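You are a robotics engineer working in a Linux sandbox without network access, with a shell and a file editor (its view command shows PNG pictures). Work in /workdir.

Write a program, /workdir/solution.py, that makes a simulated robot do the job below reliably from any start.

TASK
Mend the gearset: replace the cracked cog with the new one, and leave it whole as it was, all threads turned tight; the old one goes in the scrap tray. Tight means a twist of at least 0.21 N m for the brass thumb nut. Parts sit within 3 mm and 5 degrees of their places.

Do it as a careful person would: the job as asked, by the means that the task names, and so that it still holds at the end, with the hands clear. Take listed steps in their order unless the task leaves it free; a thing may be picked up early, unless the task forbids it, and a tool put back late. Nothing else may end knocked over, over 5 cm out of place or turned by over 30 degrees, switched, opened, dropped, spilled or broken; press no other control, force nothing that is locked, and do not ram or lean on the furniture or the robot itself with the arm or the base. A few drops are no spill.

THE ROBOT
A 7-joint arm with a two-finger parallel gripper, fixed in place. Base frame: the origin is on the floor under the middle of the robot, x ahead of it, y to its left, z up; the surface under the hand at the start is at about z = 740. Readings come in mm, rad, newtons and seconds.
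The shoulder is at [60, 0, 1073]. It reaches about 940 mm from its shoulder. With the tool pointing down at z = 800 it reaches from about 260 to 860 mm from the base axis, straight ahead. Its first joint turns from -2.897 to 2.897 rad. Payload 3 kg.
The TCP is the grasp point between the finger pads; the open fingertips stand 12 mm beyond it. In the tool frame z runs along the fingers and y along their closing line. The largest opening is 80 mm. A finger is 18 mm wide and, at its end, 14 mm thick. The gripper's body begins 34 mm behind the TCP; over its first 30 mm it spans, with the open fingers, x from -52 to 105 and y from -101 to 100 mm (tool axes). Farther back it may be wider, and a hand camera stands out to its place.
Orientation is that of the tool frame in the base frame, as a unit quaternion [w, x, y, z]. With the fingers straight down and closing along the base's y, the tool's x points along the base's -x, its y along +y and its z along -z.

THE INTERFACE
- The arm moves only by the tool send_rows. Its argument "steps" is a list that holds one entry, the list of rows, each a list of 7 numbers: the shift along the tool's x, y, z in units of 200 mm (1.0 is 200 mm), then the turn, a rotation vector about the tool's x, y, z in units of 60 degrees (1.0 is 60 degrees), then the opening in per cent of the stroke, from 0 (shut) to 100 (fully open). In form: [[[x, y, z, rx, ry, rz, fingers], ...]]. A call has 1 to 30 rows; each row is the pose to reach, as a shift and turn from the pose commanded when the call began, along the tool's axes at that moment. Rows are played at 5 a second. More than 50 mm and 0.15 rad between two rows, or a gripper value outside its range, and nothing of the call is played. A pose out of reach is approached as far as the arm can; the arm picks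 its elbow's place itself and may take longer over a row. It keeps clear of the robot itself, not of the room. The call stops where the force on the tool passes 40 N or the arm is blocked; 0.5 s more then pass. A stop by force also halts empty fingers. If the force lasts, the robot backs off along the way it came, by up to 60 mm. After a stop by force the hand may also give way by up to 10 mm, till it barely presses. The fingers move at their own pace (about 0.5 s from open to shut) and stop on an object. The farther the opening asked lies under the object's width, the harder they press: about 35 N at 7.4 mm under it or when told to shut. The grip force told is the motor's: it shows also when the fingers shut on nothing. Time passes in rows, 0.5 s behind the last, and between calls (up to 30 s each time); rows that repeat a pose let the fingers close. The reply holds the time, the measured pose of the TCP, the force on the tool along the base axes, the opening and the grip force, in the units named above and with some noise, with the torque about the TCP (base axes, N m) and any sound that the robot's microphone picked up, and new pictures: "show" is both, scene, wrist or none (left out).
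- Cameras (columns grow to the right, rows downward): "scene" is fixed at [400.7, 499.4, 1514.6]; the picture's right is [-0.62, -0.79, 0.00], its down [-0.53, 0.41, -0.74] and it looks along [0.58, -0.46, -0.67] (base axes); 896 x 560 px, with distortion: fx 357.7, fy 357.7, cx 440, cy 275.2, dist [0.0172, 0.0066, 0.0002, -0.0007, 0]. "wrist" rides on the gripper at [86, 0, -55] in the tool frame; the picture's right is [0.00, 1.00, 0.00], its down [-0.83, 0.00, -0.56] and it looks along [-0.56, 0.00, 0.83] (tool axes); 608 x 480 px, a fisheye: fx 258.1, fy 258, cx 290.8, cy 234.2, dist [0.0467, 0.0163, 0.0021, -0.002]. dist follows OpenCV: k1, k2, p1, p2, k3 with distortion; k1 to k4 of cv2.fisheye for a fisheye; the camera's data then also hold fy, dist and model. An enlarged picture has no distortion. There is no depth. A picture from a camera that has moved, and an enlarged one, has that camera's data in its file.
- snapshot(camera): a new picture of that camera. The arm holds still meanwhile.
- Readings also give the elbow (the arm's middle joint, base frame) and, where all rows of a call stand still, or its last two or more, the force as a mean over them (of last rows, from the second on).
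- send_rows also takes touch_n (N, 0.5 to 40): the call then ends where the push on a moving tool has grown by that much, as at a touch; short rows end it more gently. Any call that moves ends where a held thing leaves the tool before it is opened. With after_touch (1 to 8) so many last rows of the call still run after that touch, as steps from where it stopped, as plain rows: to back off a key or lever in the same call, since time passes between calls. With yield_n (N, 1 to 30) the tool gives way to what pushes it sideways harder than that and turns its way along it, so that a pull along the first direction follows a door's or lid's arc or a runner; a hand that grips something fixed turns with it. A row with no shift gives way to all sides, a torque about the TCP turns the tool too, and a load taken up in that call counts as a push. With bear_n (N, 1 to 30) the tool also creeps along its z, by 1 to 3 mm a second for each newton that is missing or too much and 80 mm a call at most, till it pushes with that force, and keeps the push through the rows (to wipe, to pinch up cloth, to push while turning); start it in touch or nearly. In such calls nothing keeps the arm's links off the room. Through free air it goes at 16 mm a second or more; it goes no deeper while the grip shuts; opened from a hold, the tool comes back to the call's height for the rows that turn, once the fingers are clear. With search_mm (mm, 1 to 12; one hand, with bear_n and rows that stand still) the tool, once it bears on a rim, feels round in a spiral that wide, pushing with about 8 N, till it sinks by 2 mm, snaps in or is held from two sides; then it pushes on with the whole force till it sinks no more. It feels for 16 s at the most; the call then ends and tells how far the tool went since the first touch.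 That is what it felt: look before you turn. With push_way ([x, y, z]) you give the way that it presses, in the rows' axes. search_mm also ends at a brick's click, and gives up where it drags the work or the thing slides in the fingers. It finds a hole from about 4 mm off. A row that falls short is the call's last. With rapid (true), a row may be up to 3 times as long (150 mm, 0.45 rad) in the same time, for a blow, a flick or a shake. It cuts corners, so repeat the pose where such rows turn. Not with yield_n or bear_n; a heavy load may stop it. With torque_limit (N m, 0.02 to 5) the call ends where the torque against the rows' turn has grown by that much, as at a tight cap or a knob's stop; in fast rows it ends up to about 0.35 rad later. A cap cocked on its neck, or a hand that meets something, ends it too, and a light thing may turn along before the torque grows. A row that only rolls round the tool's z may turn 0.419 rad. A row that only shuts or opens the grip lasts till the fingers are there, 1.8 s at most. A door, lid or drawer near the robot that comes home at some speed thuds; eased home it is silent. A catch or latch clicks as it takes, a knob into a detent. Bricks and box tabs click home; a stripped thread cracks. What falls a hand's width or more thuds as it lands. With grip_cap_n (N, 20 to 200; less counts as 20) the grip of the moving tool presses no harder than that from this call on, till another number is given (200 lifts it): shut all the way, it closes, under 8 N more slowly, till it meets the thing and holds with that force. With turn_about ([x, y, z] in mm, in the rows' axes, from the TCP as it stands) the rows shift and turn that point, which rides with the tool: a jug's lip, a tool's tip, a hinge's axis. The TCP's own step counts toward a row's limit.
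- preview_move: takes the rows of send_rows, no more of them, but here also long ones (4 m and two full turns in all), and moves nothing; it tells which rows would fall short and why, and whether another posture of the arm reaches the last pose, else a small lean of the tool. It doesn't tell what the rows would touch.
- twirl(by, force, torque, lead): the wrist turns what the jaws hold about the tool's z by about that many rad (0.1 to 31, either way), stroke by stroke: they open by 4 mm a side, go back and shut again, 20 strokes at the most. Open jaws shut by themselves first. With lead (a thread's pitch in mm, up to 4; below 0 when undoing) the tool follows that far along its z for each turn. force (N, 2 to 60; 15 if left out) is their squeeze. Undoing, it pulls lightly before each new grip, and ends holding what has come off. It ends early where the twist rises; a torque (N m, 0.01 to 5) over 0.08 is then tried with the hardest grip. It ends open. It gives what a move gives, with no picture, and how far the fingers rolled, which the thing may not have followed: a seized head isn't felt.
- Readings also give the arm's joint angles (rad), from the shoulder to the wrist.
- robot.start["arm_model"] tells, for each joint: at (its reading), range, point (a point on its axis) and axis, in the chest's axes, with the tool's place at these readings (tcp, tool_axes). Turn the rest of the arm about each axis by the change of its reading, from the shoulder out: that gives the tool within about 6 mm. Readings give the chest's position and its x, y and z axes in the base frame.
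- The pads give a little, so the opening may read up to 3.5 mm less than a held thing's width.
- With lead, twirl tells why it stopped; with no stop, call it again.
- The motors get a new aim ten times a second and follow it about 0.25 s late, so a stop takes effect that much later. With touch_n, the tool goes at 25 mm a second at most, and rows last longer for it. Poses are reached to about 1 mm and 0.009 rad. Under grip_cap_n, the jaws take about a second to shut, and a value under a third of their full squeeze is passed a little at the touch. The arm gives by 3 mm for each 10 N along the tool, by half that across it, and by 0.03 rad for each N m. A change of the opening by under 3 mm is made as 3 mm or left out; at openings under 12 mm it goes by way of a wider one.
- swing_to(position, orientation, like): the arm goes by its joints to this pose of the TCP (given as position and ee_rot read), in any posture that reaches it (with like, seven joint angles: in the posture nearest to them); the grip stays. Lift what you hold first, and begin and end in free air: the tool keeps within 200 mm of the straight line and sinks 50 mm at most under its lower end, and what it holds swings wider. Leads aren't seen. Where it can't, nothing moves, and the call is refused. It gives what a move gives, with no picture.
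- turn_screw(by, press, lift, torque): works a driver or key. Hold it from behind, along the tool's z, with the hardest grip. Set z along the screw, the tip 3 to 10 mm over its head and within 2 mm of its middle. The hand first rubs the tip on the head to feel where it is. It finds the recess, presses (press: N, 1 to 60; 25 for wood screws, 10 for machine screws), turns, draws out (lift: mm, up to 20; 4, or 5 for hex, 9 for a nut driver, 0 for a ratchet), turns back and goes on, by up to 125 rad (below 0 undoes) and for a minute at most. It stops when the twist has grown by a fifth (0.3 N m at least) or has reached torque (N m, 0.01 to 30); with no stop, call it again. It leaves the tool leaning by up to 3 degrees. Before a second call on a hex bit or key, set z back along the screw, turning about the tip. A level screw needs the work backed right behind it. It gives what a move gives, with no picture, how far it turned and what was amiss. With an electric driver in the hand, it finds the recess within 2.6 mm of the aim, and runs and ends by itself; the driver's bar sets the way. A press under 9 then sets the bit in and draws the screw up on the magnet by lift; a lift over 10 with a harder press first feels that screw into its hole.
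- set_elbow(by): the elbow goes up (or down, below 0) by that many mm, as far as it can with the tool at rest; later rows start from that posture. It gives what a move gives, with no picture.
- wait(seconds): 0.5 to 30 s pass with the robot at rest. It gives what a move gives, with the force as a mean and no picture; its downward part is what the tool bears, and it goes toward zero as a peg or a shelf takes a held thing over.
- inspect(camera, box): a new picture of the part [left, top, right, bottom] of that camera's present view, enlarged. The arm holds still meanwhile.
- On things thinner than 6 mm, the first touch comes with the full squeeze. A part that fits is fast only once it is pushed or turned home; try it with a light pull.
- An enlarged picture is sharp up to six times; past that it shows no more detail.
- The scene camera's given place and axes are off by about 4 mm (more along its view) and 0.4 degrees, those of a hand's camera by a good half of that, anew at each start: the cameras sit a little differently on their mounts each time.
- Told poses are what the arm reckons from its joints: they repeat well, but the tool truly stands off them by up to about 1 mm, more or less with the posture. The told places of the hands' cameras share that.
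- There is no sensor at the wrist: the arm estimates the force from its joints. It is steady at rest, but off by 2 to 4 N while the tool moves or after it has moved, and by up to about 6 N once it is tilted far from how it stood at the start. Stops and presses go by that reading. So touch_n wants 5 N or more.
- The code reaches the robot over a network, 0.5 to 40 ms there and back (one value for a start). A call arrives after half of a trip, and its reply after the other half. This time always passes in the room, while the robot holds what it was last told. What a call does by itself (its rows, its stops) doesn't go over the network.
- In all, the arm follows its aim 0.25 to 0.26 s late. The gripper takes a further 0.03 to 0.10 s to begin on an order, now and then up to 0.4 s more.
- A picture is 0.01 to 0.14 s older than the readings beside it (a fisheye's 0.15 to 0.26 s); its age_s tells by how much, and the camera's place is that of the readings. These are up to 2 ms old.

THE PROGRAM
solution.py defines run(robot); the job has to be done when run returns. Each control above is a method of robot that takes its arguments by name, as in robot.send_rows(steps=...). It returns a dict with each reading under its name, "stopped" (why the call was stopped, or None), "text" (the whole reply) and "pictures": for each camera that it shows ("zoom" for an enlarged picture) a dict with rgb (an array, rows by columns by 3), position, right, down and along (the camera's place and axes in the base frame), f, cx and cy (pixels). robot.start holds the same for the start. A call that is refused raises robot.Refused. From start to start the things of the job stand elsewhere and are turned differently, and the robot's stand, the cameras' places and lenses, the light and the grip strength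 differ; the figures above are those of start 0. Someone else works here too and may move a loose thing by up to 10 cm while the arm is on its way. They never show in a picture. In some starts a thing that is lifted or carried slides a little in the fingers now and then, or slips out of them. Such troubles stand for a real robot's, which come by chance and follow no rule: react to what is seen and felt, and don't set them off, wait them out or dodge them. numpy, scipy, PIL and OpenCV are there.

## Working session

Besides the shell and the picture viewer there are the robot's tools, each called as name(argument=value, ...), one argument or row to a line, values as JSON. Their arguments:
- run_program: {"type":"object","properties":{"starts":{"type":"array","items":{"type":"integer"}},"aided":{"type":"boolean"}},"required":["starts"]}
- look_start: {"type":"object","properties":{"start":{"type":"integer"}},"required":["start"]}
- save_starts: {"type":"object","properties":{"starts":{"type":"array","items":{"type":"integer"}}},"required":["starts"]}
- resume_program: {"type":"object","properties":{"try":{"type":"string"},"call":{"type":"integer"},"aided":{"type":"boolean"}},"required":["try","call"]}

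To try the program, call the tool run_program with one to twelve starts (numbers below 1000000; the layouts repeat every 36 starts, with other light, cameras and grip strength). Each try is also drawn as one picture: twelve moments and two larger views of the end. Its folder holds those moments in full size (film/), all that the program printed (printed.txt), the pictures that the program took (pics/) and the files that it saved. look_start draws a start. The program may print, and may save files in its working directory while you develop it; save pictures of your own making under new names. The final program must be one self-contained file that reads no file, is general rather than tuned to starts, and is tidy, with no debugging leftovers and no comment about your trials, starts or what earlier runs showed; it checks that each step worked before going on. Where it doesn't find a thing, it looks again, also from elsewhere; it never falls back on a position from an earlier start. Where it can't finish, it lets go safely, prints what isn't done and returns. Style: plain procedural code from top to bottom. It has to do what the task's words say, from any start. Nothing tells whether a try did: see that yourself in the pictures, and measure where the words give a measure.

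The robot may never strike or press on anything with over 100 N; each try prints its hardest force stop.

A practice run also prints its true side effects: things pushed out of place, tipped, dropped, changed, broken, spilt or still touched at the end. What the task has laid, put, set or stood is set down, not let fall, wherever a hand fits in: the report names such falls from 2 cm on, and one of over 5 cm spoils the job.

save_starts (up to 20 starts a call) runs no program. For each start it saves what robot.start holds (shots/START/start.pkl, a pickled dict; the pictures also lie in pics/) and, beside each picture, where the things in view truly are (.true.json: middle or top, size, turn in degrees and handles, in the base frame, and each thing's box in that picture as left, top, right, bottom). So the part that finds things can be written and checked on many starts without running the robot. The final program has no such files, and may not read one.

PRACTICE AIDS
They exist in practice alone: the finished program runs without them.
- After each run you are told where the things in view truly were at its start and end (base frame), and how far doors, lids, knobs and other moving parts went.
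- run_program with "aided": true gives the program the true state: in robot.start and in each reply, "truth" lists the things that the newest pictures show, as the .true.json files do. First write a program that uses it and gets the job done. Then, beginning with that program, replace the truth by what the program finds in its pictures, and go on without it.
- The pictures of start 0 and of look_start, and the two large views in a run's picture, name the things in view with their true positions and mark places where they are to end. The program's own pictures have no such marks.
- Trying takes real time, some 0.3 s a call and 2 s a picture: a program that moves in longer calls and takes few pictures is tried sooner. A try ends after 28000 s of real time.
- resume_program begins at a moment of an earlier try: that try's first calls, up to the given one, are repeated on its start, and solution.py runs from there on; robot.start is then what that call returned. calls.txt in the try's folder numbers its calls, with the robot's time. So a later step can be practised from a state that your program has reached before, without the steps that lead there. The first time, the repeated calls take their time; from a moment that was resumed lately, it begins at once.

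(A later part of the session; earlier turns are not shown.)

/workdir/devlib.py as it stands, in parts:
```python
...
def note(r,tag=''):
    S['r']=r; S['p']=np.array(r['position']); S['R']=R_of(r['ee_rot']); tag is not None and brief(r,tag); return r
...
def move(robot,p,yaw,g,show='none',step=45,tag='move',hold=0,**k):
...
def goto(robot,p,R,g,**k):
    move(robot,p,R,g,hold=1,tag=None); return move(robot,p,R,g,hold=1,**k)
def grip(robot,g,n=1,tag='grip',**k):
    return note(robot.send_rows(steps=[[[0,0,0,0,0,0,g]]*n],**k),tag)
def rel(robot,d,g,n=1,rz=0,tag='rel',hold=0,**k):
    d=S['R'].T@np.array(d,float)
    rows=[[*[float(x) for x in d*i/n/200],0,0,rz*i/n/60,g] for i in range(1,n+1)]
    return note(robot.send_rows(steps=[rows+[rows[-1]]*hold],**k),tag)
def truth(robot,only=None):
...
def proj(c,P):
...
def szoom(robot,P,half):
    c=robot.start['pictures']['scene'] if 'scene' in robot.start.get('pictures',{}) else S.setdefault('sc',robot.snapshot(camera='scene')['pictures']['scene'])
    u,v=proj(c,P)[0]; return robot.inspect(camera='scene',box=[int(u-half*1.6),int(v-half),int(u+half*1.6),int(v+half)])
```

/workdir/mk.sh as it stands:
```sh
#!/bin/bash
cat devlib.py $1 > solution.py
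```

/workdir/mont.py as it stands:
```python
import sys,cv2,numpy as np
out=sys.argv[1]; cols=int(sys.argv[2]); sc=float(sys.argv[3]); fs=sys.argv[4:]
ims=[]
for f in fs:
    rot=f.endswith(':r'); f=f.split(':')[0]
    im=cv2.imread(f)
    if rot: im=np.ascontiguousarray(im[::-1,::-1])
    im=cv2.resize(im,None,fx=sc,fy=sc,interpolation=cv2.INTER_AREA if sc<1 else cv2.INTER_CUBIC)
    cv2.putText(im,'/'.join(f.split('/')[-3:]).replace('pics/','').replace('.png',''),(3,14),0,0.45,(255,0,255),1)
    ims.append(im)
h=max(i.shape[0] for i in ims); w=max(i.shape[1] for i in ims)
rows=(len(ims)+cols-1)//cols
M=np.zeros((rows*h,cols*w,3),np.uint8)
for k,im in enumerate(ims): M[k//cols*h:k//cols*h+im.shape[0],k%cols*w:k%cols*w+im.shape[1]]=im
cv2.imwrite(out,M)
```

View /workdir/tmp/m.png

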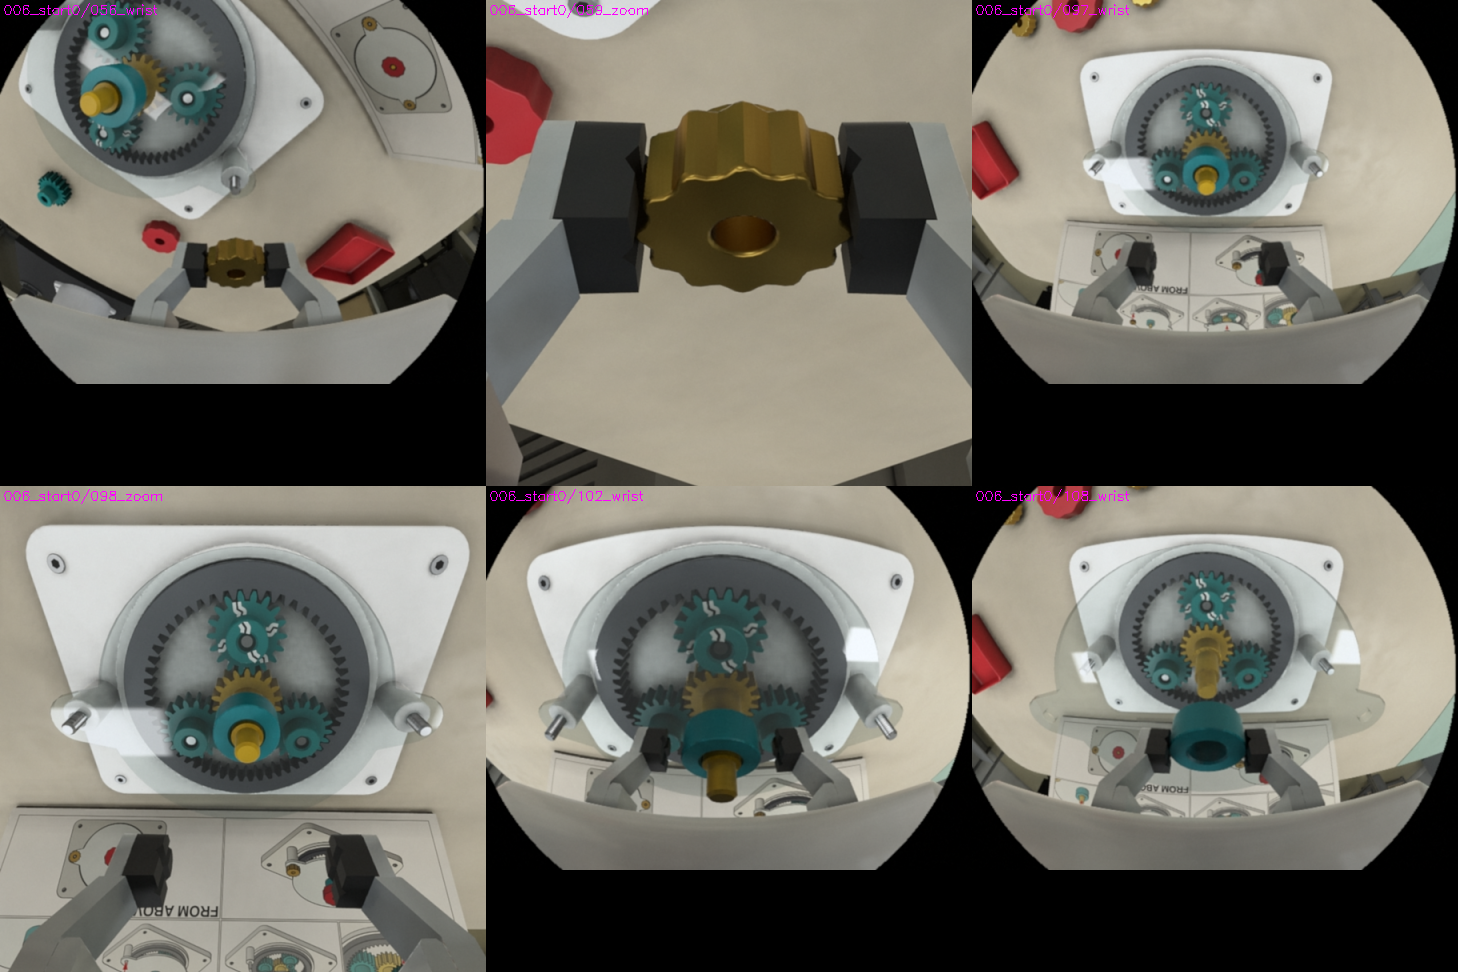

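View /workdir/tmp/m2.png

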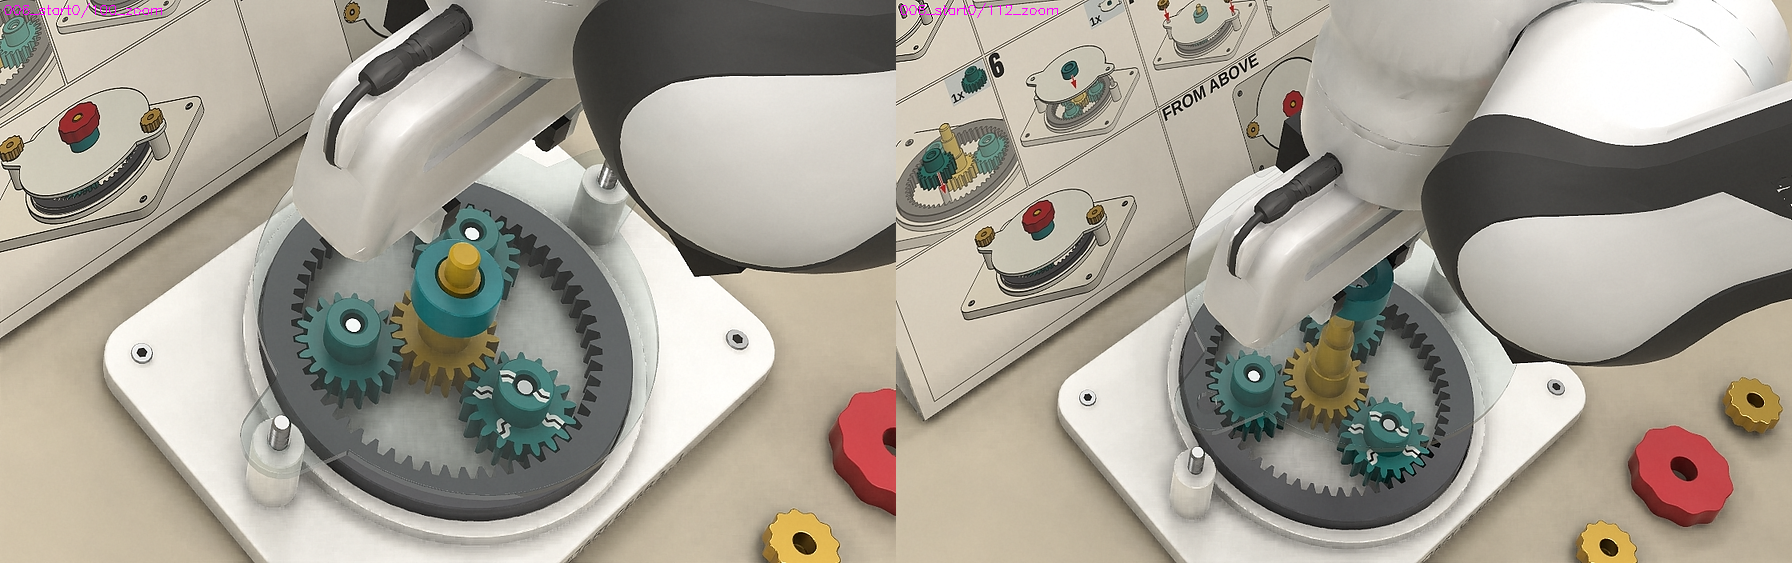

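```bash
cd /workdir && tail -2 runs/006_start0/calls.txt; cat > e3.py <<'E'
def wz(robot,P,half):
    c=robot.snapshot(camera='wrist')['pictures']['wrist']
    u,v=proj(c,P)[0]; return robot.inspect(camera='wrist',box=[int(u-half),int(v-half),int(u+half),int(v+half)])
def run(robot):
    note(robot.start)
    C=np.array([635,95.]); K=np.array([591,95.])
    goto(robot,[470,340,880],0,0)
    goto(robot,[470,340,775],0,0)
    rel(robot,[0,0,-20],0,n=10,touch_n=5)
    grip(robot,70,n=2); rel(robot,[0,0,130],70,n=3,show='wrist'); truth(robot,['guard'])
    goto(robot,[*(K+[86,0]),860],0,55,show='wrist')
    wz(robot,[*K,770],100)
    wz(robot,[*C,770],170)
    goto(robot,[*K,860],0,55,show='wrist')
    goto(robot,[*K,815],0,55,show='wrist')
    move(robot,[*K,784],0,55,step=3,touch_n=5,show='wrist')
    szoom(robot,[*K,820],50)
    grip(robot,0,n=3)
    for i in range(4): rel(robot,[0,0,5],0,n=2)
    rel(robot,[0,0,60],0,n=3,show='wrist'); truth(robot,['cracked','sun','ring'])
    robot.inspect(camera='wrist',box=[190,230,390,430])
    goto(robot,[641,-261,870],0,0)
    goto(robot,[641,-261,785],0,0)
    rel(robot,[0,0,-20],0,n=10,touch_n=5)
    grip(robot,55,n=2); rel(robot,[0,0,130],55,n=3,show='wrist'); truth(robot,['cracked'])
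    goto(robot,[*(K+[86,0]),860],0,55,show='wrist')
    wz(robot,[*K,770],100)
    goto(robot,[440+86,137,860],0,55,show='wrist')
    wz(robot,[440,137,756],60)
    goto(robot,[560,350,1050],60,100); szoom(robot,[560,350,1100],90)
    goto(robot,[560,350,1050],-30,100); szoom(robot,[560,350,1100],90)
E
./mk.sh e3.py
```

```text
96 467.6 s snapshot
97 467.6 s inspect
```

resume_program(
  try="runs/006_start0",
  call=97,
  aided=true,
)

```text
start 0: the program crashed; ended at 482 s after 13 calls; force stops 0; side effects: none; picture: runs/007_start0/film.png
truly, at the start (base frame, mm): ring gear middle [635.0, 95.0, 762.0], turned -90.0 degrees; sun gear middle [635.0, 95.0, 792.0], turned -90.0 degrees; cog middle [440.0, 137.0, 756.0], turned -131.0 degrees; cog middle [657.0, 57.0, 770.0], turned -60.0 degrees; cog middle [657.0, 133.0, 770.0], turned 60.0 degrees; clear guard middle [635.0, 95.0, 801.0], turned -90.0 degrees; brass thumb nut middle [635.0, 199.0, 803.0], turned -90.0 degrees; brass thumb nut middle [635.0, -9.0, 803.0], turned -90.0 degrees; red hand knob middle [635.0, 95.0, 823.0], turned -90.0 degrees; cracked cog middle [591.0, 95.0, 770.0], turned 180.0 degrees; scrap tray top [641.0, -261.0, 744.0], turned -73.0 degrees; scrap tray middle [641.0, -261.0, 755.0], turned -73.0 degrees; leaflet middle [858.0, 73.0, 873.0], turned -91.0 degrees
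truly, at the end (base frame, mm): ring gear middle [635.0, 95.0, 762.0], turned -90.0 degrees; sun gear middle [635.0, 95.0, 792.0], turned -90.0 degrees; cog middle [440.0, 137.0, 756.0], turned -131.0 degrees; cog middle [657.0, 57.0, 770.0], turned -60.0 degrees; cog middle [657.0, 133.0, 770.0], turned 60.0 degrees; clear guard middle [470.0, 340.0, 751.0], turned -89.0 degrees; brass thumb nut middle [480.0, 40.0, 748.0], turned 88.0 degrees; brass thumb nut middle [480.0, -99.0, 748.0], turned 90.0 degrees; red hand knob middle [481.0, -31.0, 748.0], turned -83.0 degrees; cracked cog middle [591.0, 95.0, 770.0], turned 180.0 degrees; scrap tray top [641.0, -261.0, 744.0], turned -73.0 degrees; leaflet middle [858.0, 73.0, 873.0], turned -91.0 degrees; scrap tray middle [641.0, -261.0, 755.0], turned -73.0 degrees
           t=467.7 p=[634.9  94.5 879.5] yaw=-0.3 z=[ 0.11 -0.  ] F=[ 0.7 -1.  -1.6] M=[-0.01  0.16 -0.07] w=37.7 gf=34.7 stop= 4.02 times; it has an f, cx and cy of its own
move       t=470.9 p=[470.6 339.4 879.8] yaw=-0.1 z=[ 0.11 -0.11] F=[-0.2 -0.9 -1.7] M=[-0.08 -0.03  0.05] w=37.7 gf=35.2 stop= 
move       t=473.1 p=[470.3 340.2 775.6] yaw=0.5 z=[ 0.12 -0.11] F=[-1.4 -1.2 -2.8] M=[-0.03 -0.21  0.05] w=37.7 gf=34.5 stop= 
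rel        t=475.7 p=[469.9 340.2 759.4] yaw=0.5 z=[0.11 0.  ] F=[-1.  -0.7  2.1] M=[-0.39  0.04 -0.2 ] w=37.7 gf=34.9 stop=stopped in row 10: the force on the tool changed by as much as was ask 
grip       t=477.4 p=[470.  340.2 759.4] yaw=0.5 z=[0.23 0.  ] F=[ 0.3 -1.4 -1.8] M=[ 0.06 -0.03 -0.15] w=55.7 gf=0.0 stop= 
rel        t=478.6 p=[470.2 339.1 888.9] yaw=0.5 z=[0.23 0.  ] F=[0.3 0.1 0. ] M=[-0.15 -0.13 -0.17] w=55.7 gf=0.0 stop= 
   TRUTH clear guard [470, 340, 751] y-89 t0
move       t=482.0 p=[677.2  95.9 860.1] yaw=0.1 z=[-0.23 -0.  ] F=[ 0.7 -1.1 -0.1] M=[ 0.01 -0.02 -0.05] w=43.8 gf=0.2 stop= 
Traceback (most recent call last):
  File "solution.py", line 75, in run
    wz(robot,[*K,770],100)
    ~~^^^^^^^^^^^^^^^^^^^^
  File "solution.py", line 66, in wz
    u,v=proj(c,P)[0]; return robot.inspect(camera='wrist',box=[int(u-half),int(v-half),int(u+half),int(v+half)])
                             ~~~~~~~~~~~~~^^^^^^^^^^^^^^^^^^^^^^^^^^^^^^^^^^^^^^^^^^^^^^^^^^^^^^^^^^^^^^^^^^^^^^
Refused: -23 is not a number from 0 to 480
```

```bash
cd /workdir && python3 - <<'E'
s=open('/workdir/e3.py').read()
s=s.replace("u,v=proj(c,P)[0]; return","u,v=proj(c,P)[0]; u=np.clip(u,half,608-half); v=np.clip(v,half,480-half); return")
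s=s.replace("""    goto(robot,[470,340,775],0,0)
    rel(robot,[0,0,-20],0,n=10,touch_n=5)
""","""    goto(robot,[470,340,775],0,0); truth(robot,['guard'])
    for i in range(7): rel(robot,[0,0,-2],0,n=1,hold=2); truth(robot,['guard'])
""")
open('/workdir/e3.py','w').write(s)
E
./mk.sh e3.py
```

```text
(no output)
```

resume_program(
  try="runs/006_start0",
  call=97,
  aided=true,
)

```text
start 0: the program ran to its end; ended at 526 s after 78 calls; force stops 0; side effects: none; picture: runs/008_start0/film.png
truly, at the start (base frame, mm): ring gear middle [635.0, 95.0, 762.0], turned -90.0 degrees; sun gear middle [635.0, 95.0, 792.0], turned -90.0 degrees; cog middle [440.0, 137.0, 756.0], turned -131.0 degrees; cog middle [657.0, 57.0, 770.0], turned -60.0 degrees; cog middle [657.0, 133.0, 770.0], turned 60.0 degrees; clear guard middle [635.0, 95.0, 801.0], turned -90.0 degrees; brass thumb nut middle [635.0, 199.0, 803.0], turned -90.0 degrees; brass thumb nut middle [635.0, -9.0, 803.0], turned -90.0 degrees; red hand knob middle [635.0, 95.0, 823.0], turned -90.0 degrees; cracked cog middle [591.0, 95.0, 770.0], turned 180.0 degrees; scrap tray top [641.0, -261.0, 744.0], turned -73.0 degrees; scrap tray middle [641.0, -261.0, 755.0], turned -73.0 degrees; leaflet middle [858.0, 73.0, 873.0], turned -91.0 degrees
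truly, at the end (base frame, mm): ring gear middle [635.0, 95.0, 762.0], turned -90.0 degrees; sun gear middle [635.0, 95.0, 792.0], turned -90.0 degrees; cog middle [440.0, 137.0, 756.0], turned -131.0 degrees; cog middle [657.0, 57.0, 770.0], turned -60.0 degrees; cog middle [657.0, 133.0, 770.0], turned 60.0 degrees; clear guard middle [470.0, 339.0, 751.0], turned -89.0 degrees; brass thumb nut middle [480.0, 40.0, 748.0], turned 88.0 degrees; brass thumb nut middle [480.0, -99.0, 748.0], turned 90.0 degrees; red hand knob middle [481.0, -31.0, 748.0], turned -83.0 degrees; cracked cog middle [591.0, 95.0, 770.0], turned -179.0 degrees; scrap tray top [641.0, -261.0, 744.0], turned -73.0 degrees
 -0.06] w=43.8 gf=0.0 stop= 
move       t=492.9 p=[591.9  94.4 815. ] yaw=-0.3 z=[0.12 0.34] F=[ 0.  -0.8 -0.5] M=[-0.02 -0.04 -0.01] w=43.8 gf=0.1 stop= 
move       t=495.9 p=[591.1  94.8 786.1] yaw=0.3 z=[ 0.23 -0.34] F=[-0.8 -0.6  0.1] M=[-0.01 -0.16 -0.02] w=43.8 gf=0.0 stop=stopped in row 11: the force on the tool changed by as much as was ask 
grip       t=497.2 p=[590.7  94.9 786.2] yaw=0.3 z=[ 0.   -0.34] F=[ 0.  -1.5 -1. ] M=[ 0.09  0.01 -0.01] w=23.2 gf=35.6 stop= 
rel        t=498.2 p=[590.6  95.1 791. ] yaw=0.3 z=[ 0.   -0.34] F=[ 1.  -0.4 -2.9] M=[ 0.01  0.06 -0.04] w=23.2 gf=35.0 stop= 
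rel        t=499.1 p=[590.7  95.  796.2] yaw=0.3 z=[ 0.   -0.34] F=[ 0.5 -0.8 -2.3] M=[ 0.03  0.   -0.16] w=23.2 gf=35.2 stop= 
rel        t=500.0 p=[591.   94.9 801. ] yaw=0.2 z=[ 0.   -0.34] F=[ 0.3 -0.6 -1.6] M=[ 0.01  0.07 -0.17] w=23.2 gf=35.0 stop= 
rel        t=500.9 p=[590.5  94.5 805.7] yaw=0.3 z=[ 0.   -0.34] F=[ 0.6 -1.2 -1.8] M=[ 0.09  0.16 -0.15] w=23.2 gf=34.7 stop= 
rel        t=502.0 p=[590.4  94.5 865.6] yaw=0.3 z=[ 0.12 -0.23] F=[ 0.4 -2.5  0.9] M=[ 0.25  0.04 -0.03] w=0.0 gf=27.1 stop=stopped in row 3: the held thing left the tool; the commanded pose is  
   TRUTH cracked cog [591, 95, 770] y-179 t0; ring gear [635, 95, 762] y-90 t0; sun gear [635, 95, 792] y-90 t0
move       t=505.3 p=[ 640.8 -260.2  870.8] yaw=-0.0 z=[ 0.   -0.23] F=[0.3 0.  0.2] M=[-0.06  0.    0.04] w=0.0 gf=26.8 stop= 
move       t=507.3 p=[ 641.  -261.6  785. ] yaw=-0.0 z=[0.   0.34] F=[-1.2  1.1 -0.6] M=[-0.35 -0.13 -0.15] w=0.0 gf=27.7 stop= 
rel        t=509.9 p=[ 641.1 -261.1  764.1] yaw=-0.0 z=[0.   0.34] F=[ 1.2 -0.1 -0.1] M=[-0.08  0.04  0.04] w=0.0 gf=27.3 stop= 
grip       t=511.0 p=[ 640.9 -261.1  764.6] yaw=-0.0 z=[0.23 0.11] F=[ 0.8 -0.8 -0.1] M=[0.04 0.05 0.01] w=44.4 gf=0.1 stop= 
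rel        t=512.1 p=[ 641.1 -261.2  894.2] yaw=-0.0 z=[0.23 0.23] F=[ 0.4 -0.8 -0.6] M=[ 0.    0.09 -0.01] w=44.4 gf=0.0 stop= 
   TRUTH cracked cog [591, 95, 770] y-179 t0
move       t=515.4 p=[677.4  94.3 859.8] yaw=-0.0 z=[ 0.   -0.23] F=[ 0.3 -1.8  1. ] M=[-0.09  0.01 -0.12] w=44.4 gf=0.0 stop= 
move       t=517.9 p=[526.6 136.8 859.2] yaw=-0.0 z=[-0.11 -0.23] F=[-1.  -0.6 -1.7] M=[-0.03 -0.13  0.03] w=44.4 gf=0.1 stop= 
move       t=521.3 p=[ 560.5  349.4 1050.5] yaw=60.3 z=[-0.06  0.1 ] F=[-0.3  0.4 -1.2] M=[-0.06 -0.06  0.  ] w=80.0 gf=0.0 stop= 
move       t=525.6 p=[ 559.7  349.9 1050. ] yaw=-29.7 z=[0. 0.] F=[-0.8  0.8 -0.7] M=[-0.02 -0.17 -0.03] w=80.0 gf=0.0 stop=
```

```bash
cd /workdir; cut -c1-170 runs/008_start0/printed.txt | head -25; ls runs/008_start0/pics | grep png | tr '\n' ' '
```

```text
           t=467.7 p=[634.9  94.5 879.5] yaw=-0.3 z=[ 0.11 -0.  ] F=[ 0.7 -1.  -1.6] M=[-0.01  0.16 -0.07] w=37.7 gf=34.7 stop= 4.02 times; it has an f, cx and cy of its 
move       t=470.9 p=[470.6 339.4 879.8] yaw=-0.1 z=[ 0.11 -0.11] F=[-0.2 -0.9 -1.7] M=[-0.08 -0.03  0.05] w=37.7 gf=35.2 stop= 
move       t=473.1 p=[470.3 340.2 775.6] yaw=0.5 z=[ 0.12 -0.11] F=[-1.4 -1.2 -2.8] M=[-0.03 -0.21  0.05] w=37.7 gf=34.5 stop= 
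   TRUTH clear guard [470, 340, 768] y-89 t0
rel        t=474.3 p=[469.9 339.8 773.6] yaw=0.5 z=[ 0.12 -0.11] F=[-0.1 -1.  -2.2] M=[-0.02 -0.03  0.18] w=37.7 gf=35.3 stop= 
   TRUTH clear guard [469, 340, 766] y-89 t0
rel        t=475.4 p=[469.9 339.8 771.3] yaw=0.5 z=[ 0.12 -0.11] F=[-0.3 -1.1 -2.1] M=[ 0.   -0.06  0.03] w=37.7 gf=34.8 stop= 
   TRUTH clear guard [469, 340, 764] y-89 t0
rel        t=476.6 p=[469.8 339.6 769.3] yaw=0.5 z=[ 0.12 -0.11] F=[-0.4 -1.6 -1.8] M=[ 0.08 -0.12  0.04] w=37.7 gf=35.0 stop= 
   TRUTH clear guard [469, 340, 761] y-89 t0
rel        t=477.8 p=[470.  339.6 767.6] yaw=0.5 z=[ 0.12 -0.11] F=[-0.4 -1.  -1.4] M=[ 0.05 -0.11  0.06] w=37.7 gf=35.0 stop= 
   TRUTH clear guard [469, 340, 760] y-89 t0
rel        t=479.0 p=[469.9 339.5 765.3] yaw=0.5 z=[ 0.12 -0.11] F=[ 0.7 -0.8 -1.3] M=[-0.02  0.    0.06] w=37.7 gf=35.2 stop= 
   TRUTH clear guard [470, 339, 757] y-89 t0
rel        t=480.1 p=[470.1 339.6 763.6] yaw=0.5 z=[ 0.12 -0.11] F=[ 1.1 -0.6 -1.3] M=[-0.04  0.01  0.04] w=37.7 gf=35.2 stop= 
   TRUTH clear guard [470, 339, 756] y-89 t0
rel        t=481.3 p=[470.2 339.5 761.5] yaw=0.5 z=[ 0.12 -0.11] F=[ 1.5 -0.7 -1.9] M=[-0.06  0.04  0.05] w=37.7 gf=34.7 stop= 
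   TRUTH clear guard [470, 339, 754] y-89 t0
grip       t=482.6 p=[470.2 339.5 761.5] yaw=0.5 z=[ 0.12 -0.11] F=[ 1.6 -1.  -0.3] M=[-0.02  0.02  0.04] w=55.7 gf=0.0 stop= 
rel        t=483.8 p=[470.3 339.  890.9] yaw=0.5 z=[ 0.23 -0.11] F=[-1.9 -1.  -1.1] M=[ 0.12 -0.17  0.  ] w=55.7 gf=0.0 stop= 
   TRUTH clear guard [470, 339, 751] y-89 t0
move       t=488.0 p=[676.9  95.7 860.1] yaw=0.2 z=[-0.11 -0.11] F=[ 0.  -0.6  0.3] M=[ 0.14 -0.08  0.01] w=43.8 gf=0.0 stop= 
move       t=490.9 p=[590.7  95.3 860.1] yaw=-0.5 z=[-0.12 -0.11] F=[-1.6 -0.4  0.1] M=[ 0.01 -0.24 -0.06] w=43.8 gf=0.0 stop= 
move       t=492.9 p=[591.9  94.4 815. ] yaw=-0.3 z=[0.12 0.34] F=[ 0.  -0.8 -0.5] M=[-0.02 -0.04 -0.01] w=43.8 gf=0.1 stop= 
move       t=495.9 p=[591.1  94.8 786.1] yaw=0.3 z=[ 0.23 -0.34] F=[-0.8 -0.6  0.1] M=[-0.01 -0.16 -0.02] w=43.8 gf=0.0 stop=stopped in row 11: the force on the tool chan
116_zoom.png 121_wrist.png 122_scene.png 124_wrist.png 125_scene.png 127_wrist.png 128_scene.png 130_wrist.png 131_scene.png 133_wrist.png 134_scene.png 136_wrist.png 137_scene.png 139_wrist.png 140_scene.png 142_wrist.png 143_scene.png 145_wrist.png 146_wrist.png 147_scene.png 149_wrist.png 150_wrist.png 151_zoom.png 152_wrist.png 153_zoom.png 155_wrist.png 157_wrist.png 158_wrist.png 159_scene.png 160_zoom.png 166_wrist.png 167_wrist.png 168_scene.png 169_zoom.png 176_wrist.png 177_wrist.png 178_scene.png 180_wrist.png 181_wrist.png 182_zoom.png 184_wrist.png 185_wrist.png 186_zoom.png 189_scene.png 190_zoom.png 193_scene.png 194_zoom.png 
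```

```bash
cd /workdir && P=runs/008_start0/pics; python3 mont.py tmp/m.png 3 0.9 $P/151_zoom.png $P/153_zoom.png $P/186_zoom.png $P/158_wrist.png $P/166_wrist.png $P/182_zoom.png; python3 mont.py tmp/m2.png 3 0.7 $P/160_zoom.png $P/190_zoom.png $P/194_zoom.png
```

```text
(no output)
```

View /workdir/tmp/m.png

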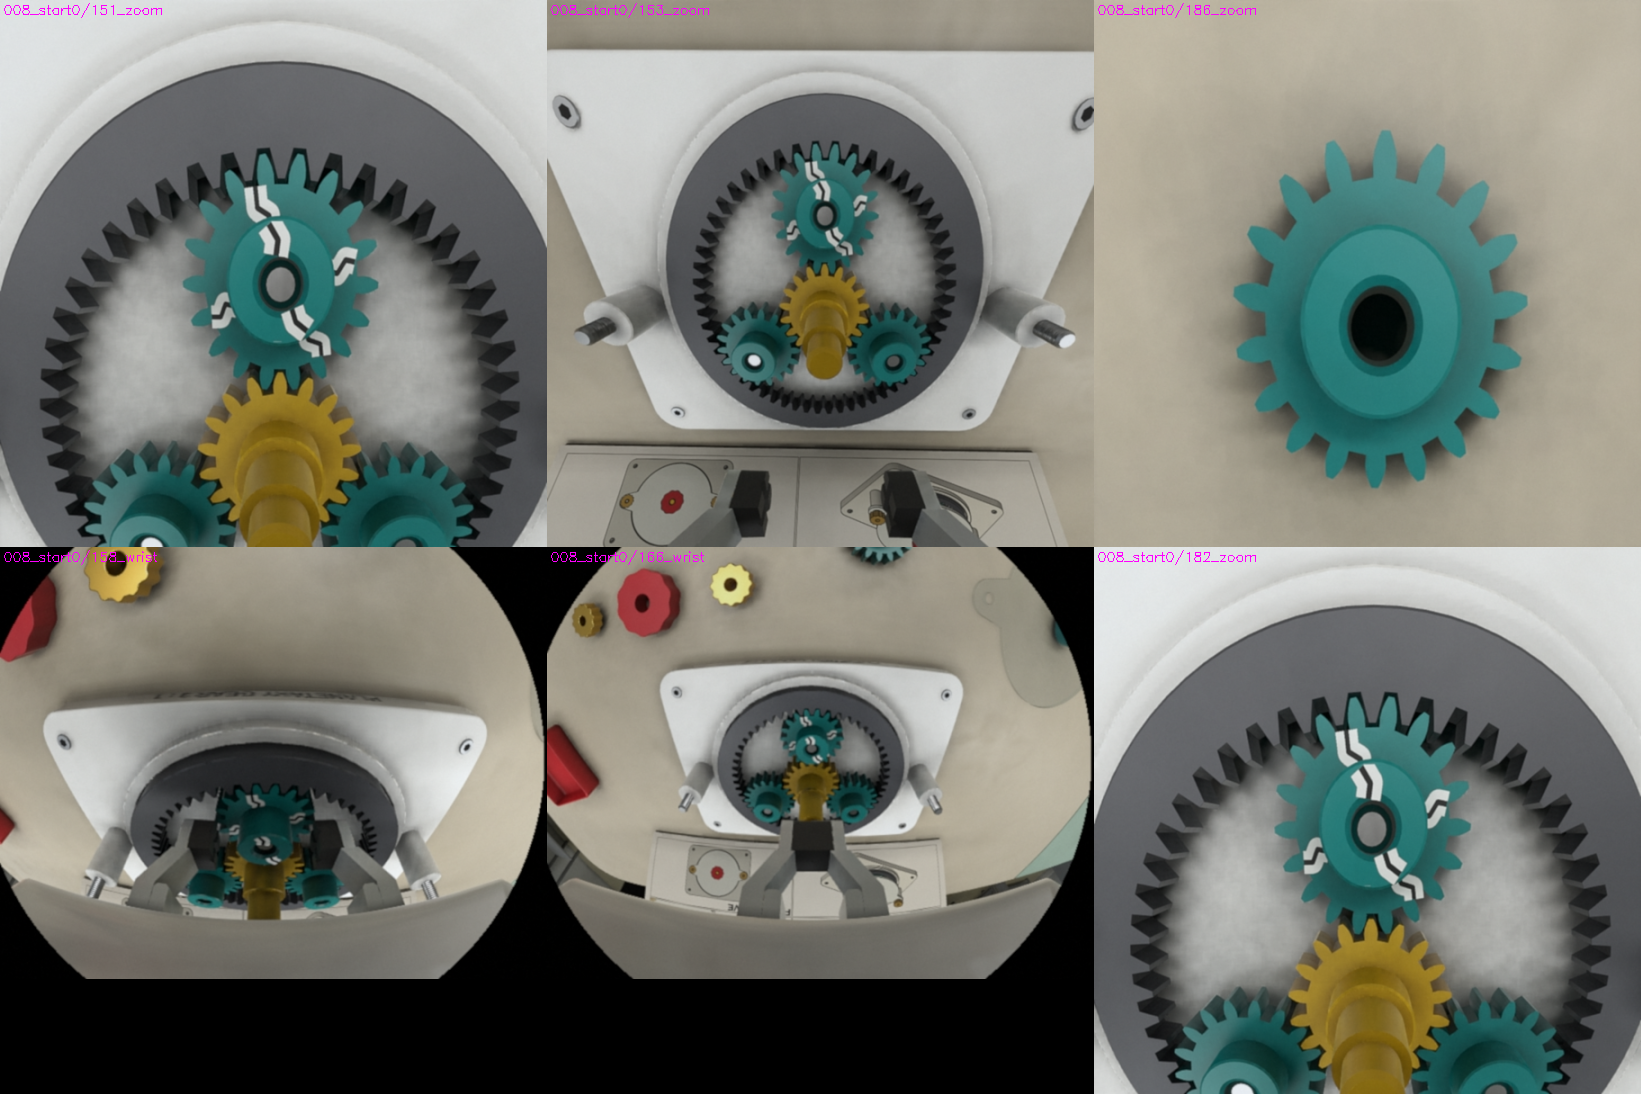

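View /workdir/tmp/m2.png

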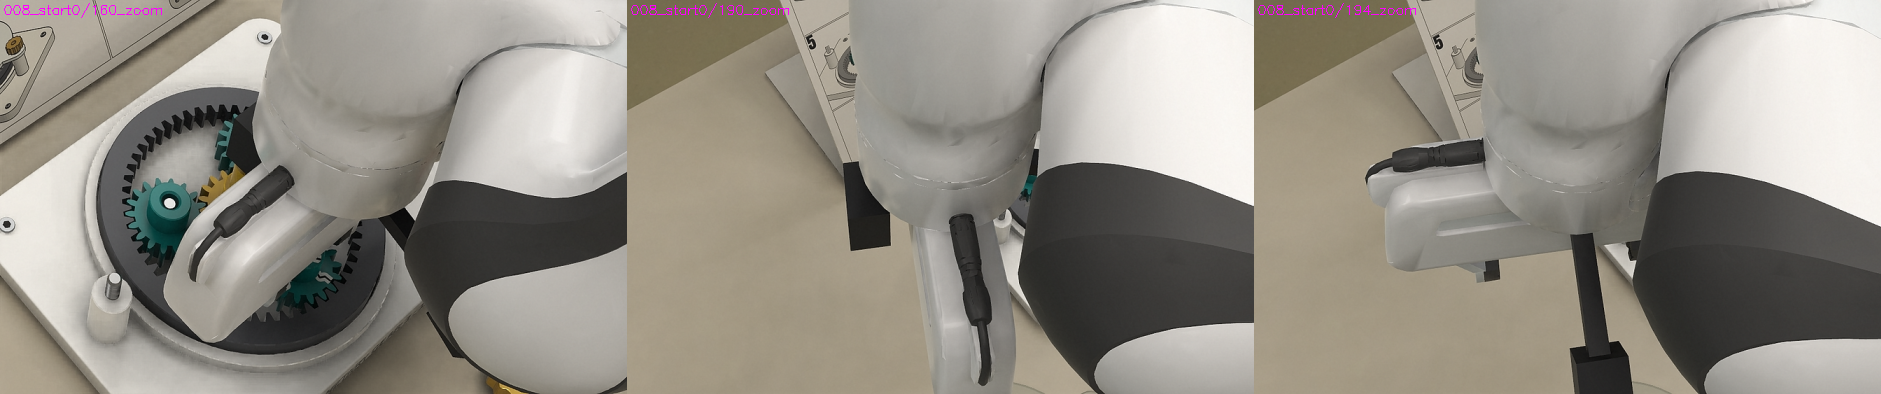

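```bash
cd /workdir && grep -n "" runs/008_start0/calls.txt | sed -n 126,136p | tr '\n' ';'; cat > e4.py <<'E'
def wz(robot,P,half):
    c=robot.snapshot(camera='wrist')['pictures']['wrist']
    u,v=proj(c,P)[0]; u=np.clip(u,half,608-half); v=np.clip(v,half,480-half); return robot.inspect(camera='wrist',box=[int(u-half),int(v-half),int(u+half),int(v+half)])
def take(robot,xy,z,yaw,g,up=870):
    for k in range(3):
        goto(robot,[*xy,up],yaw,g,tag=None)
        goto(robot,[*xy,z+10],yaw,g,tag=None)
        move(robot,[*xy,z],yaw,g,step=2,touch_n=7,tag='down')
        grip(robot,0,n=3)
        rel(robot,[0,0,30],0,n=6)
        r=move(robot,[*xy,up],yaw,0,step=15)
        if r['gripper_width']>10: return
def run(robot):
    note(robot.start)
    C=np.array([635,95.]); K=np.array([591,95.])
    goto(robot,[*K,880],0,50)
    for yaw in (0,15,25,35,45,60):
        goto(robot,[*K,800],yaw,50,tag=None)
        move(robot,[*K,779],yaw,50,step=1,touch_n=7,tag=f'probe{yaw}')
        move(robot,[*K,800],yaw,50,tag=None)
    move(robot,[*K,870],60,50)
    take(robot,K,783.5,35,50)
    robot.inspect(camera='wrist',box=[190,230,390,430])
    truth(robot,['cracked','sun','ring'])
    goto(robot,[641,-261,870],0,0)
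    goto(robot,[641,-261,785],0,0)
    rel(robot,[0,0,-20],0,n=10,touch_n=5)
    grip(robot,55,n=2); rel(robot,[0,0,130],55,n=3,show='wrist'); truth(robot,['cracked'])
    goto(robot,[*(K+[86,0]),860],0,55,show='wrist')
    wz(robot,[*K,770],100)
    take(robot,[440,137],769.5,44,50)
    robot.inspect(camera='wrist',box=[190,230,390,430])
    goto(robot,[*K,870],35,0)
    goto(robot,[*K,820],35,0,show='wrist'); truth(robot,['cog'])
    for i in range(19):
        r=rel(robot,[0,0,-2],0,n=1,hold=1)
        if r['force'][2]>8: break
    truth(robot,['cog','sun','ring'])
    grip(robot,50,n=2); rel(robot,[0,0,90],50,n=3,show='wrist')
    truth(robot,['cog','sun','ring'])
E
./mk.sh e4.py
```

```text
126:126 483.8 s send_rows;127:127 483.8 s snapshot;128:128 483.8 s snapshot;129:129 486.9 s send_rows;130:130 488.0 s send_rows;131:131 488.0 s snapshot;132:132 488.0 s inspect;133:133 488.0 s snapshot;134:134 488.1 s inspect;135:135 489.9 s send_rows;136:136 490.9 s send_rows;
```

resume_program(
  try="runs/007_start0",
  call=108,
  aided=true,
)

```text
start 0: the program ran to its end; ended at 586 s after 91 calls; force stops 0; side effects: none; picture: runs/009_start0/film.png
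truly, at the start (base frame, mm): ring gear middle [635.0, 95.0, 762.0], turned -90.0 degrees; sun gear middle [635.0, 95.0, 792.0], turned -90.0 degrees; cog middle [440.0, 137.0, 756.0], turned -131.0 degrees; cog middle [657.0, 57.0, 770.0], turned -60.0 degrees; cog middle [657.0, 133.0, 770.0], turned 60.0 degrees; clear guard middle [635.0, 95.0, 801.0], turned -90.0 degrees; brass thumb nut middle [635.0, 199.0, 803.0], turned -90.0 degrees; brass thumb nut middle [635.0, -9.0, 803.0], turned -90.0 degrees; red hand knob middle [635.0, 95.0, 823.0], turned -90.0 degrees; cracked cog middle [591.0, 95.0, 770.0], turned 180.0 degrees; scrap tray top [641.0, -261.0, 744.0], turned -73.0 degrees; scrap tray middle [641.0, -261.0, 755.0], turned -73.0 degrees; leaflet middle [858.0, 73.0, 873.0], turned -91.0 degrees
truly, at the end (base frame, mm): ring gear middle [635.0, 95.0, 762.0], turned -90.0 degrees; sun gear middle [635.0, 95.0, 792.0], turned -90.0 degrees; cog middle [591.0, 95.0, 770.0], turned -140.0 degrees; cog middle [657.0, 57.0, 770.0], turned -60.0 degrees; cog middle [657.0, 133.0, 770.0], turned 60.0 degrees; clear guard middle [470.0, 340.0, 751.0], turned -89.0 degrees; brass thumb nut middle [480.0, 40.0, 748.0], turned 88.0 degrees; brass thumb nut middle [480.0, -99.0, 748.0], turned 90.0 degrees; red hand knob middle [481.0, -31.0, 748.0], turned -83.0 degrees; leaflet middle [858.0, 73.0, 873.0], turned -91.0 degrees; scrap tray middle [641.0, -261.0, 755.0], turned -73.0 degrees
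8] yaw=35.0 z=[0.22 0.07] F=[2.9 2.  0. ] M=[-0.21  0.29  0.09] w=23.2 gf=34.9 stop= 
rel        t=572.1 p=[591.1  94.6 807.4] yaw=35.0 z=[0.22 0.07] F=[ 1.1  1.1 -0.9] M=[-0.16  0.15  0.05] w=23.2 gf=35.1 stop= 
rel        t=573.0 p=[591.4  94.4 806.1] yaw=35.0 z=[0.22 0.07] F=[ 0.8  1.1 -1.3] M=[-0.07  0.12  0.06] w=23.2 gf=34.9 stop= 
rel        t=573.9 p=[591.1  94.6 803.9] yaw=35.0 z=[0.22 0.07] F=[ 1.3  0.4 -2.2] M=[0.   0.1  0.03] w=23.2 gf=35.3 stop= 
rel        t=574.8 p=[591.4  94.3 801.5] yaw=35.0 z=[0.22 0.07] F=[ 1.   0.2 -1. ] M=[-0.03  0.14  0.  ] w=23.2 gf=35.4 stop= 
rel        t=575.7 p=[590.5  94.5 800.1] yaw=35.0 z=[0.22 0.07] F=[ 1.2 -0.2 -0.9] M=[-0.18  0.03 -0.05] w=23.2 gf=35.2 stop= 
rel        t=576.6 p=[590.5  94.6 797.9] yaw=35.0 z=[0.22 0.07] F=[-0.1 -1.  -1.2] M=[-0.05 -0.02  0.04] w=23.2 gf=35.1 stop= 
rel        t=577.6 p=[590.4  94.6 795.5] yaw=35.0 z=[0.22 0.07] F=[ 0.5 -1.7 -1.8] M=[ 0.02  0.04 -0.01] w=23.2 gf=35.1 stop= 
rel        t=578.5 p=[590.5  94.6 794.1] yaw=35.0 z=[0.22 0.07] F=[ 0.7 -1.1 -0.9] M=[-0.02  0.06  0.05] w=23.2 gf=35.3 stop= 
rel        t=579.4 p=[590.6  94.9 791.9] yaw=35.0 z=[0.22 0.07] F=[ 1.7 -1.5 -1.1] M=[0.04 0.14 0.01] w=23.2 gf=34.6 stop= 
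rel        t=580.3 p=[590.5  94.5 789.6] yaw=35.0 z=[0.22 0.07] F=[ 1.  -1.3 -1.7] M=[0.04 0.07 0.03] w=23.2 gf=34.9 stop= 
rel        t=581.2 p=[590.8  94.6 788.3] yaw=35.0 z=[0.22 0.07] F=[ 0.9 -1.  -1. ] M=[0.04 0.11 0.1 ] w=23.2 gf=35.3 stop= 
rel        t=582.1 p=[590.6  94.6 786.3] yaw=35.0 z=[0.22 0.07] F=[ 0.1 -0.5 -1.2] M=[ 0.04 -0.02  0.08] w=23.2 gf=35.5 stop= 
rel        t=583.0 p=[590.7  94.4 783.7] yaw=35.0 z=[0.22 0.07] F=[-0.1  0.7 -1.7] M=[-0.23 -0.07  0.08] w=23.2 gf=34.9 stop= 
rel        t=584.0 p=[590.9  94.4 782.9] yaw=35.0 z=[0.22 0.07] F=[-0.8  1.1  0.7] M=[-0.26 -0.17  0.07] w=23.2 gf=34.7 stop= 
   TRUTH cog [591, 95, 770] y-140 t0; cog [657, 133, 770] y60 t0; cog [657, 57, 770] y-60 t0; cracked cog [643, -260, 760] y146 t0; ring gear [635, 95, 762] y-90 t0; sun gear [635, 95, 792] y-90 t0
grip       t=585.1 p=[590.9  94.3 782.4] yaw=35.0 z=[0.22 0.07] F=[-0.6  0.1  0.9] M=[-0.18 -0.02  0.08] w=40.3 gf=0.2 stop= 
rel        t=586.2 p=[590.7  94.9 872.1] yaw=35.0 z=[0.22 0.07] F=[ 0.  -0.8  0.5] M=[ 0.01  0.   -0.16] w=40.3 gf=0.0 stop= 
   TRUTH cog [591, 95, 770] y-140 t0; cog [657, 133, 770] y60 t0; cog [657, 57, 770] y-60 t0; cracked cog [643, -260, 760] y146 t0; ring gear [635, 95, 762] y-90 t0; sun gear [635, 95, 792] y-90 t0
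```

```bash
cd /workdir; cut -c1-150 runs/009_start0/printed.txt | head -32; tail -1 runs/009_start0/calls.txt
cat > e5.py <<'E'
def take(robot,xy,z,yaw,g,up=870):
    for k in range(3):
        goto(robot,[*xy,up],yaw,g,tag=None)
        goto(robot,[*xy,z+10],yaw,g,tag=None)
        move(robot,[*xy,z],yaw,g,step=2,touch_n=7,tag=None)
        grip(robot,0,n=3)
        rel(robot,[0,0,30],0,n=6,tag=None)
        r=move(robot,[*xy,up],yaw,0,step=15)
        if r['gripper_width']>10: return
def run(robot):
    note(robot.start)
    C=np.array([635,95.]); K=np.array([591,95.])
    take(robot,[470,340],759,1,70,up=880); truth(robot,['guard'])
    robot.inspect(camera='wrist',box=[190,230,390,430])
    goto(robot,[*C,880],0,0)
    goto(robot,[*C,850],0,0)
    move(robot,[*C,805],0,0,step=2,touch_n=7); truth(robot,['guard'])
    grip(robot,70,n=2); rel(robot,[0,0,70],70,n=3,show='wrist'); truth(robot,['guard'])
    take(robot,[480,-99],754,0,55)
    goto(robot,[635,-9,870],0,0)
    goto(robot,[635,-9,826],0,0,show='wrist')
    move(robot,[635,-9,810],0,0,step=1,touch_n=6); truth(robot,['nut'])
    for i in range(6):
        r=note(robot.twirl(by=31,force=30,lead=1.25,torque=0.3),'twirl'); truth(robot,['nut'])
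        if r['stopped']: print(r['text']); break
E
./mk.sh e5.py
```

```text
           t=482.0 p=[677.2  95.9 860.1] yaw=0.1 z=[-0.23 -0.  ] F=[ 0.7 -1.1 -0.1] M=[ 0.01 -0.02 -0.05] w=43.8 gf=0.1 stop= 
move       t=484.1 p=[590.4  94.8 880.6] yaw=0.1 z=[0.11 0.11] F=[-0.1 -1.   0.9] M=[ 0.07 -0.19 -0.01] w=39.7 gf=0.2 stop= 
probe0     t=490.3 p=[591.7  94.7 785.9] yaw=0.3 z=[0.34 0.23] F=[-1.2 -0.5  3.2] M=[ 0.06 -0.17 -0.02] w=39.7 gf=0.1 stop=stopped in row 18: the forc
probe15    t=497.9 p=[592.7  95.  786. ] yaw=15.3 z=[0.41 0.4 ] F=[-0.3  1.   0.4] M=[-0.14 -0.09  0.03] w=39.7 gf=0.0 stop=stopped in row 21: the for
probe25    t=504.9 p=[590.5  95.1 786.1] yaw=25.1 z=[0.34 0.07] F=[ 0.8 -0.1  2.5] M=[0.06 0.08 0.11] w=39.7 gf=0.0 stop=stopped in row 19: the force 
probe35    t=512.5 p=[591.4  95.1 782.5] yaw=34.8 z=[-0.03  0.11] F=[ 1.  -1.2  1.4] M=[-0.06  0.09 -0.08] w=39.7 gf=0.1 stop=stopped in row 22: the f
probe45    t=520.2 p=[590.7  95.1 782.5] yaw=44.8 z=[-0.06 -0.15] F=[-1.2 -0.3  0.1] M=[-0.01 -0.2   0.08] w=39.7 gf=0.1 stop=stopped in row 21: the f
probe60    t=525.7 p=[591.2  94.7 794.3] yaw=59.9 z=[0.26 0.02] F=[-0.8 -0.6  0.5] M=[-0.01 -0.07 -0.02] w=39.7 gf=0.1 stop=stopped in row 11: the for
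move       t=527.4 p=[591.2  94.8 869.9] yaw=59.9 z=[-0.08 -0.31] F=[-0.5 -1.5  0.3] M=[ 0.17 -0.09  0.06] w=39.7 gf=0.0 stop= 
down       t=533.3 p=[590.6  95.5 783.5] yaw=34.8 z=[-0.04 -0.25] F=[ 0.5 -0.8 -0.5] M=[0.02 0.03 0.12] w=39.7 gf=0.1 stop= 
grip       t=534.7 p=[590.3  94.4 783.4] yaw=34.8 z=[-0.04 -0.25] F=[ 0.2 -3.2  0.4] M=[ 0.13 -0.02  0.06] w=23.2 gf=35.1 stop= 
rel        t=536.4 p=[590.6  94.8 813.8] yaw=34.8 z=[-0.04 -0.25] F=[-1.8  0.1 -0.7] M=[-0.02 -0.12 -0.26] w=23.2 gf=34.8 stop= 
move       t=537.7 p=[590.7  94.6 869.6] yaw=35.3 z=[-0.14  0.44] F=[ 0.5 -0.5 -1. ] M=[ 0.09  0.09 -0.08] w=23.2 gf=34.8 stop= 
   TRUTH cracked cog [591, 95, 856] y-178 t1; cracked cog [591, 96, 856] y-178 t1; ring gear [635, 95, 762] y-90 t0; sun gear [635, 95, 792] y-90 t0
move       t=541.0 p=[ 641.2 -261.   870.3] yaw=-0.1 z=[-0.23  0.11] F=[-0.5  0.3 -0.2] M=[-0.07 -0.04 -0.17] w=23.2 gf=34.7 stop= 
move       t=543.0 p=[ 641.7 -260.8  784.7] yaw=-0.1 z=[-0.23  0.  ] F=[-1.6  0.5 -0.1] M=[-0.14 -0.1   0.09] w=23.2 gf=35.3 stop= 
rel        t=545.2 p=[ 642.4 -260.5  773.4] yaw=-0.1 z=[-0.11  0.  ] F=[-1.6 -1.3  0.6] M=[ 0.14 -0.17  0.04] w=23.2 gf=35.3 stop=stopped in row 8: th
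grip       t=546.3 p=[ 642.4 -260.5  773.4] yaw=-0.1 z=[-0.11  0.  ] F=[-1.6 -1.3  0.2] M=[ 0.14 -0.17  0.03] w=44.1 gf=0.0 stop= 
rel        t=547.4 p=[ 641.1 -260.8  903. ] yaw=-0.1 z=[-0.11  0.  ] F=[-0.3  0.8 -0.7] M=[-0.16 -0.1   0.03] w=44.1 gf=0.1 stop= 
   TRUTH cracked cog [643, -260, 760] y146 t0
move       t=550.9 p=[677.3  94.7 859.9] yaw=-0.1 z=[-0.11  0.23] F=[ 0.3 -0.2  0.6] M=[ 0.04  0.08 -0.05] w=44.1 gf=0.0 stop= 
down       t=557.5 p=[439.8 136.8 769.2] yaw=44.2 z=[0. 0.] F=[ 0.2 -0.9  0.4] M=[-0.01 -0.03  0.02] w=40.3 gf=0.1 stop= 
grip       t=558.8 p=[439.8 136.8 769.1] yaw=43.7 z=[-0.11 -0.04] F=[ 0.2 -1.1  0.2] M=[-0.01  0.    0.01] w=23.2 gf=34.6 stop= 
rel        t=560.5 p=[439.5 136.8 799.2] yaw=43.7 z=[-0.11 -0.04] F=[ 0.  -0.9 -0.7] M=[-0.06  0.   -0.17] w=23.2 gf=34.6 stop= 
move       t=562.0 p=[439.6 136.8 869.8] yaw=44.2 z=[0.11 0.04] F=[-1.1 -0.5 -0.3] M=[ 0.05 -0.05 -0.15] w=23.2 gf=35.1 stop= 
move       t=564.5 p=[591.5  95.4 870.7] yaw=34.9 z=[0.07 0.14] F=[ 0.7  0.7 -2. ] M=[-0.1   0.1  -0.03] w=23.2 gf=34.8 stop= 
move       t=566.5 p=[591.   94.8 820.3] yaw=35.0 z=[0.22 0.07] F=[ 0.5 -0.2  0. ] M=[-0.08 -0.07  0.03] w=23.2 gf=34.8 stop= 
   TRUTH cog [591, 95, 807] y-140 t0; cog [657, 133, 770] y60 t0; cog [657, 57, 770] y-60 t0; cracked cog [643, -260, 760] y146 t0
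rel        t=567.5 p=[591.2  94.5 817.8] yaw=35.0 z=[0.22 0.07] F=[ 0.6 -0.5 -0.4] M=[-0.01 -0.05  0.1 ] w=23.2 gf=35.4 stop= 
rel        t=568.4 p=[591.1  94.6 815.9] yaw=35.0 z=[0.22 0.07] F=[ 1.5 -0.7  0.3] M=[-0.02  0.04  0.1 ] w=23.2 gf=35.3 stop= 
rel        t=569.3 p=[591.2  94.7 813.9] yaw=35.0 z=[0.22 0.07] F=[1.1 0.4 0.2] M=[-0.12  0.    0.2 ] w=23.2 gf=35.0 stop= 
rel        t=570.2 p=[591.3  94.7 811.8] yaw=35.0 z=[0.22 0.07] F=[1.8 0.6 0.8] M=[-0.1   0.06  0.16] w=23.2 gf=35.1 stop= 
199 586.3 s snapshot
```

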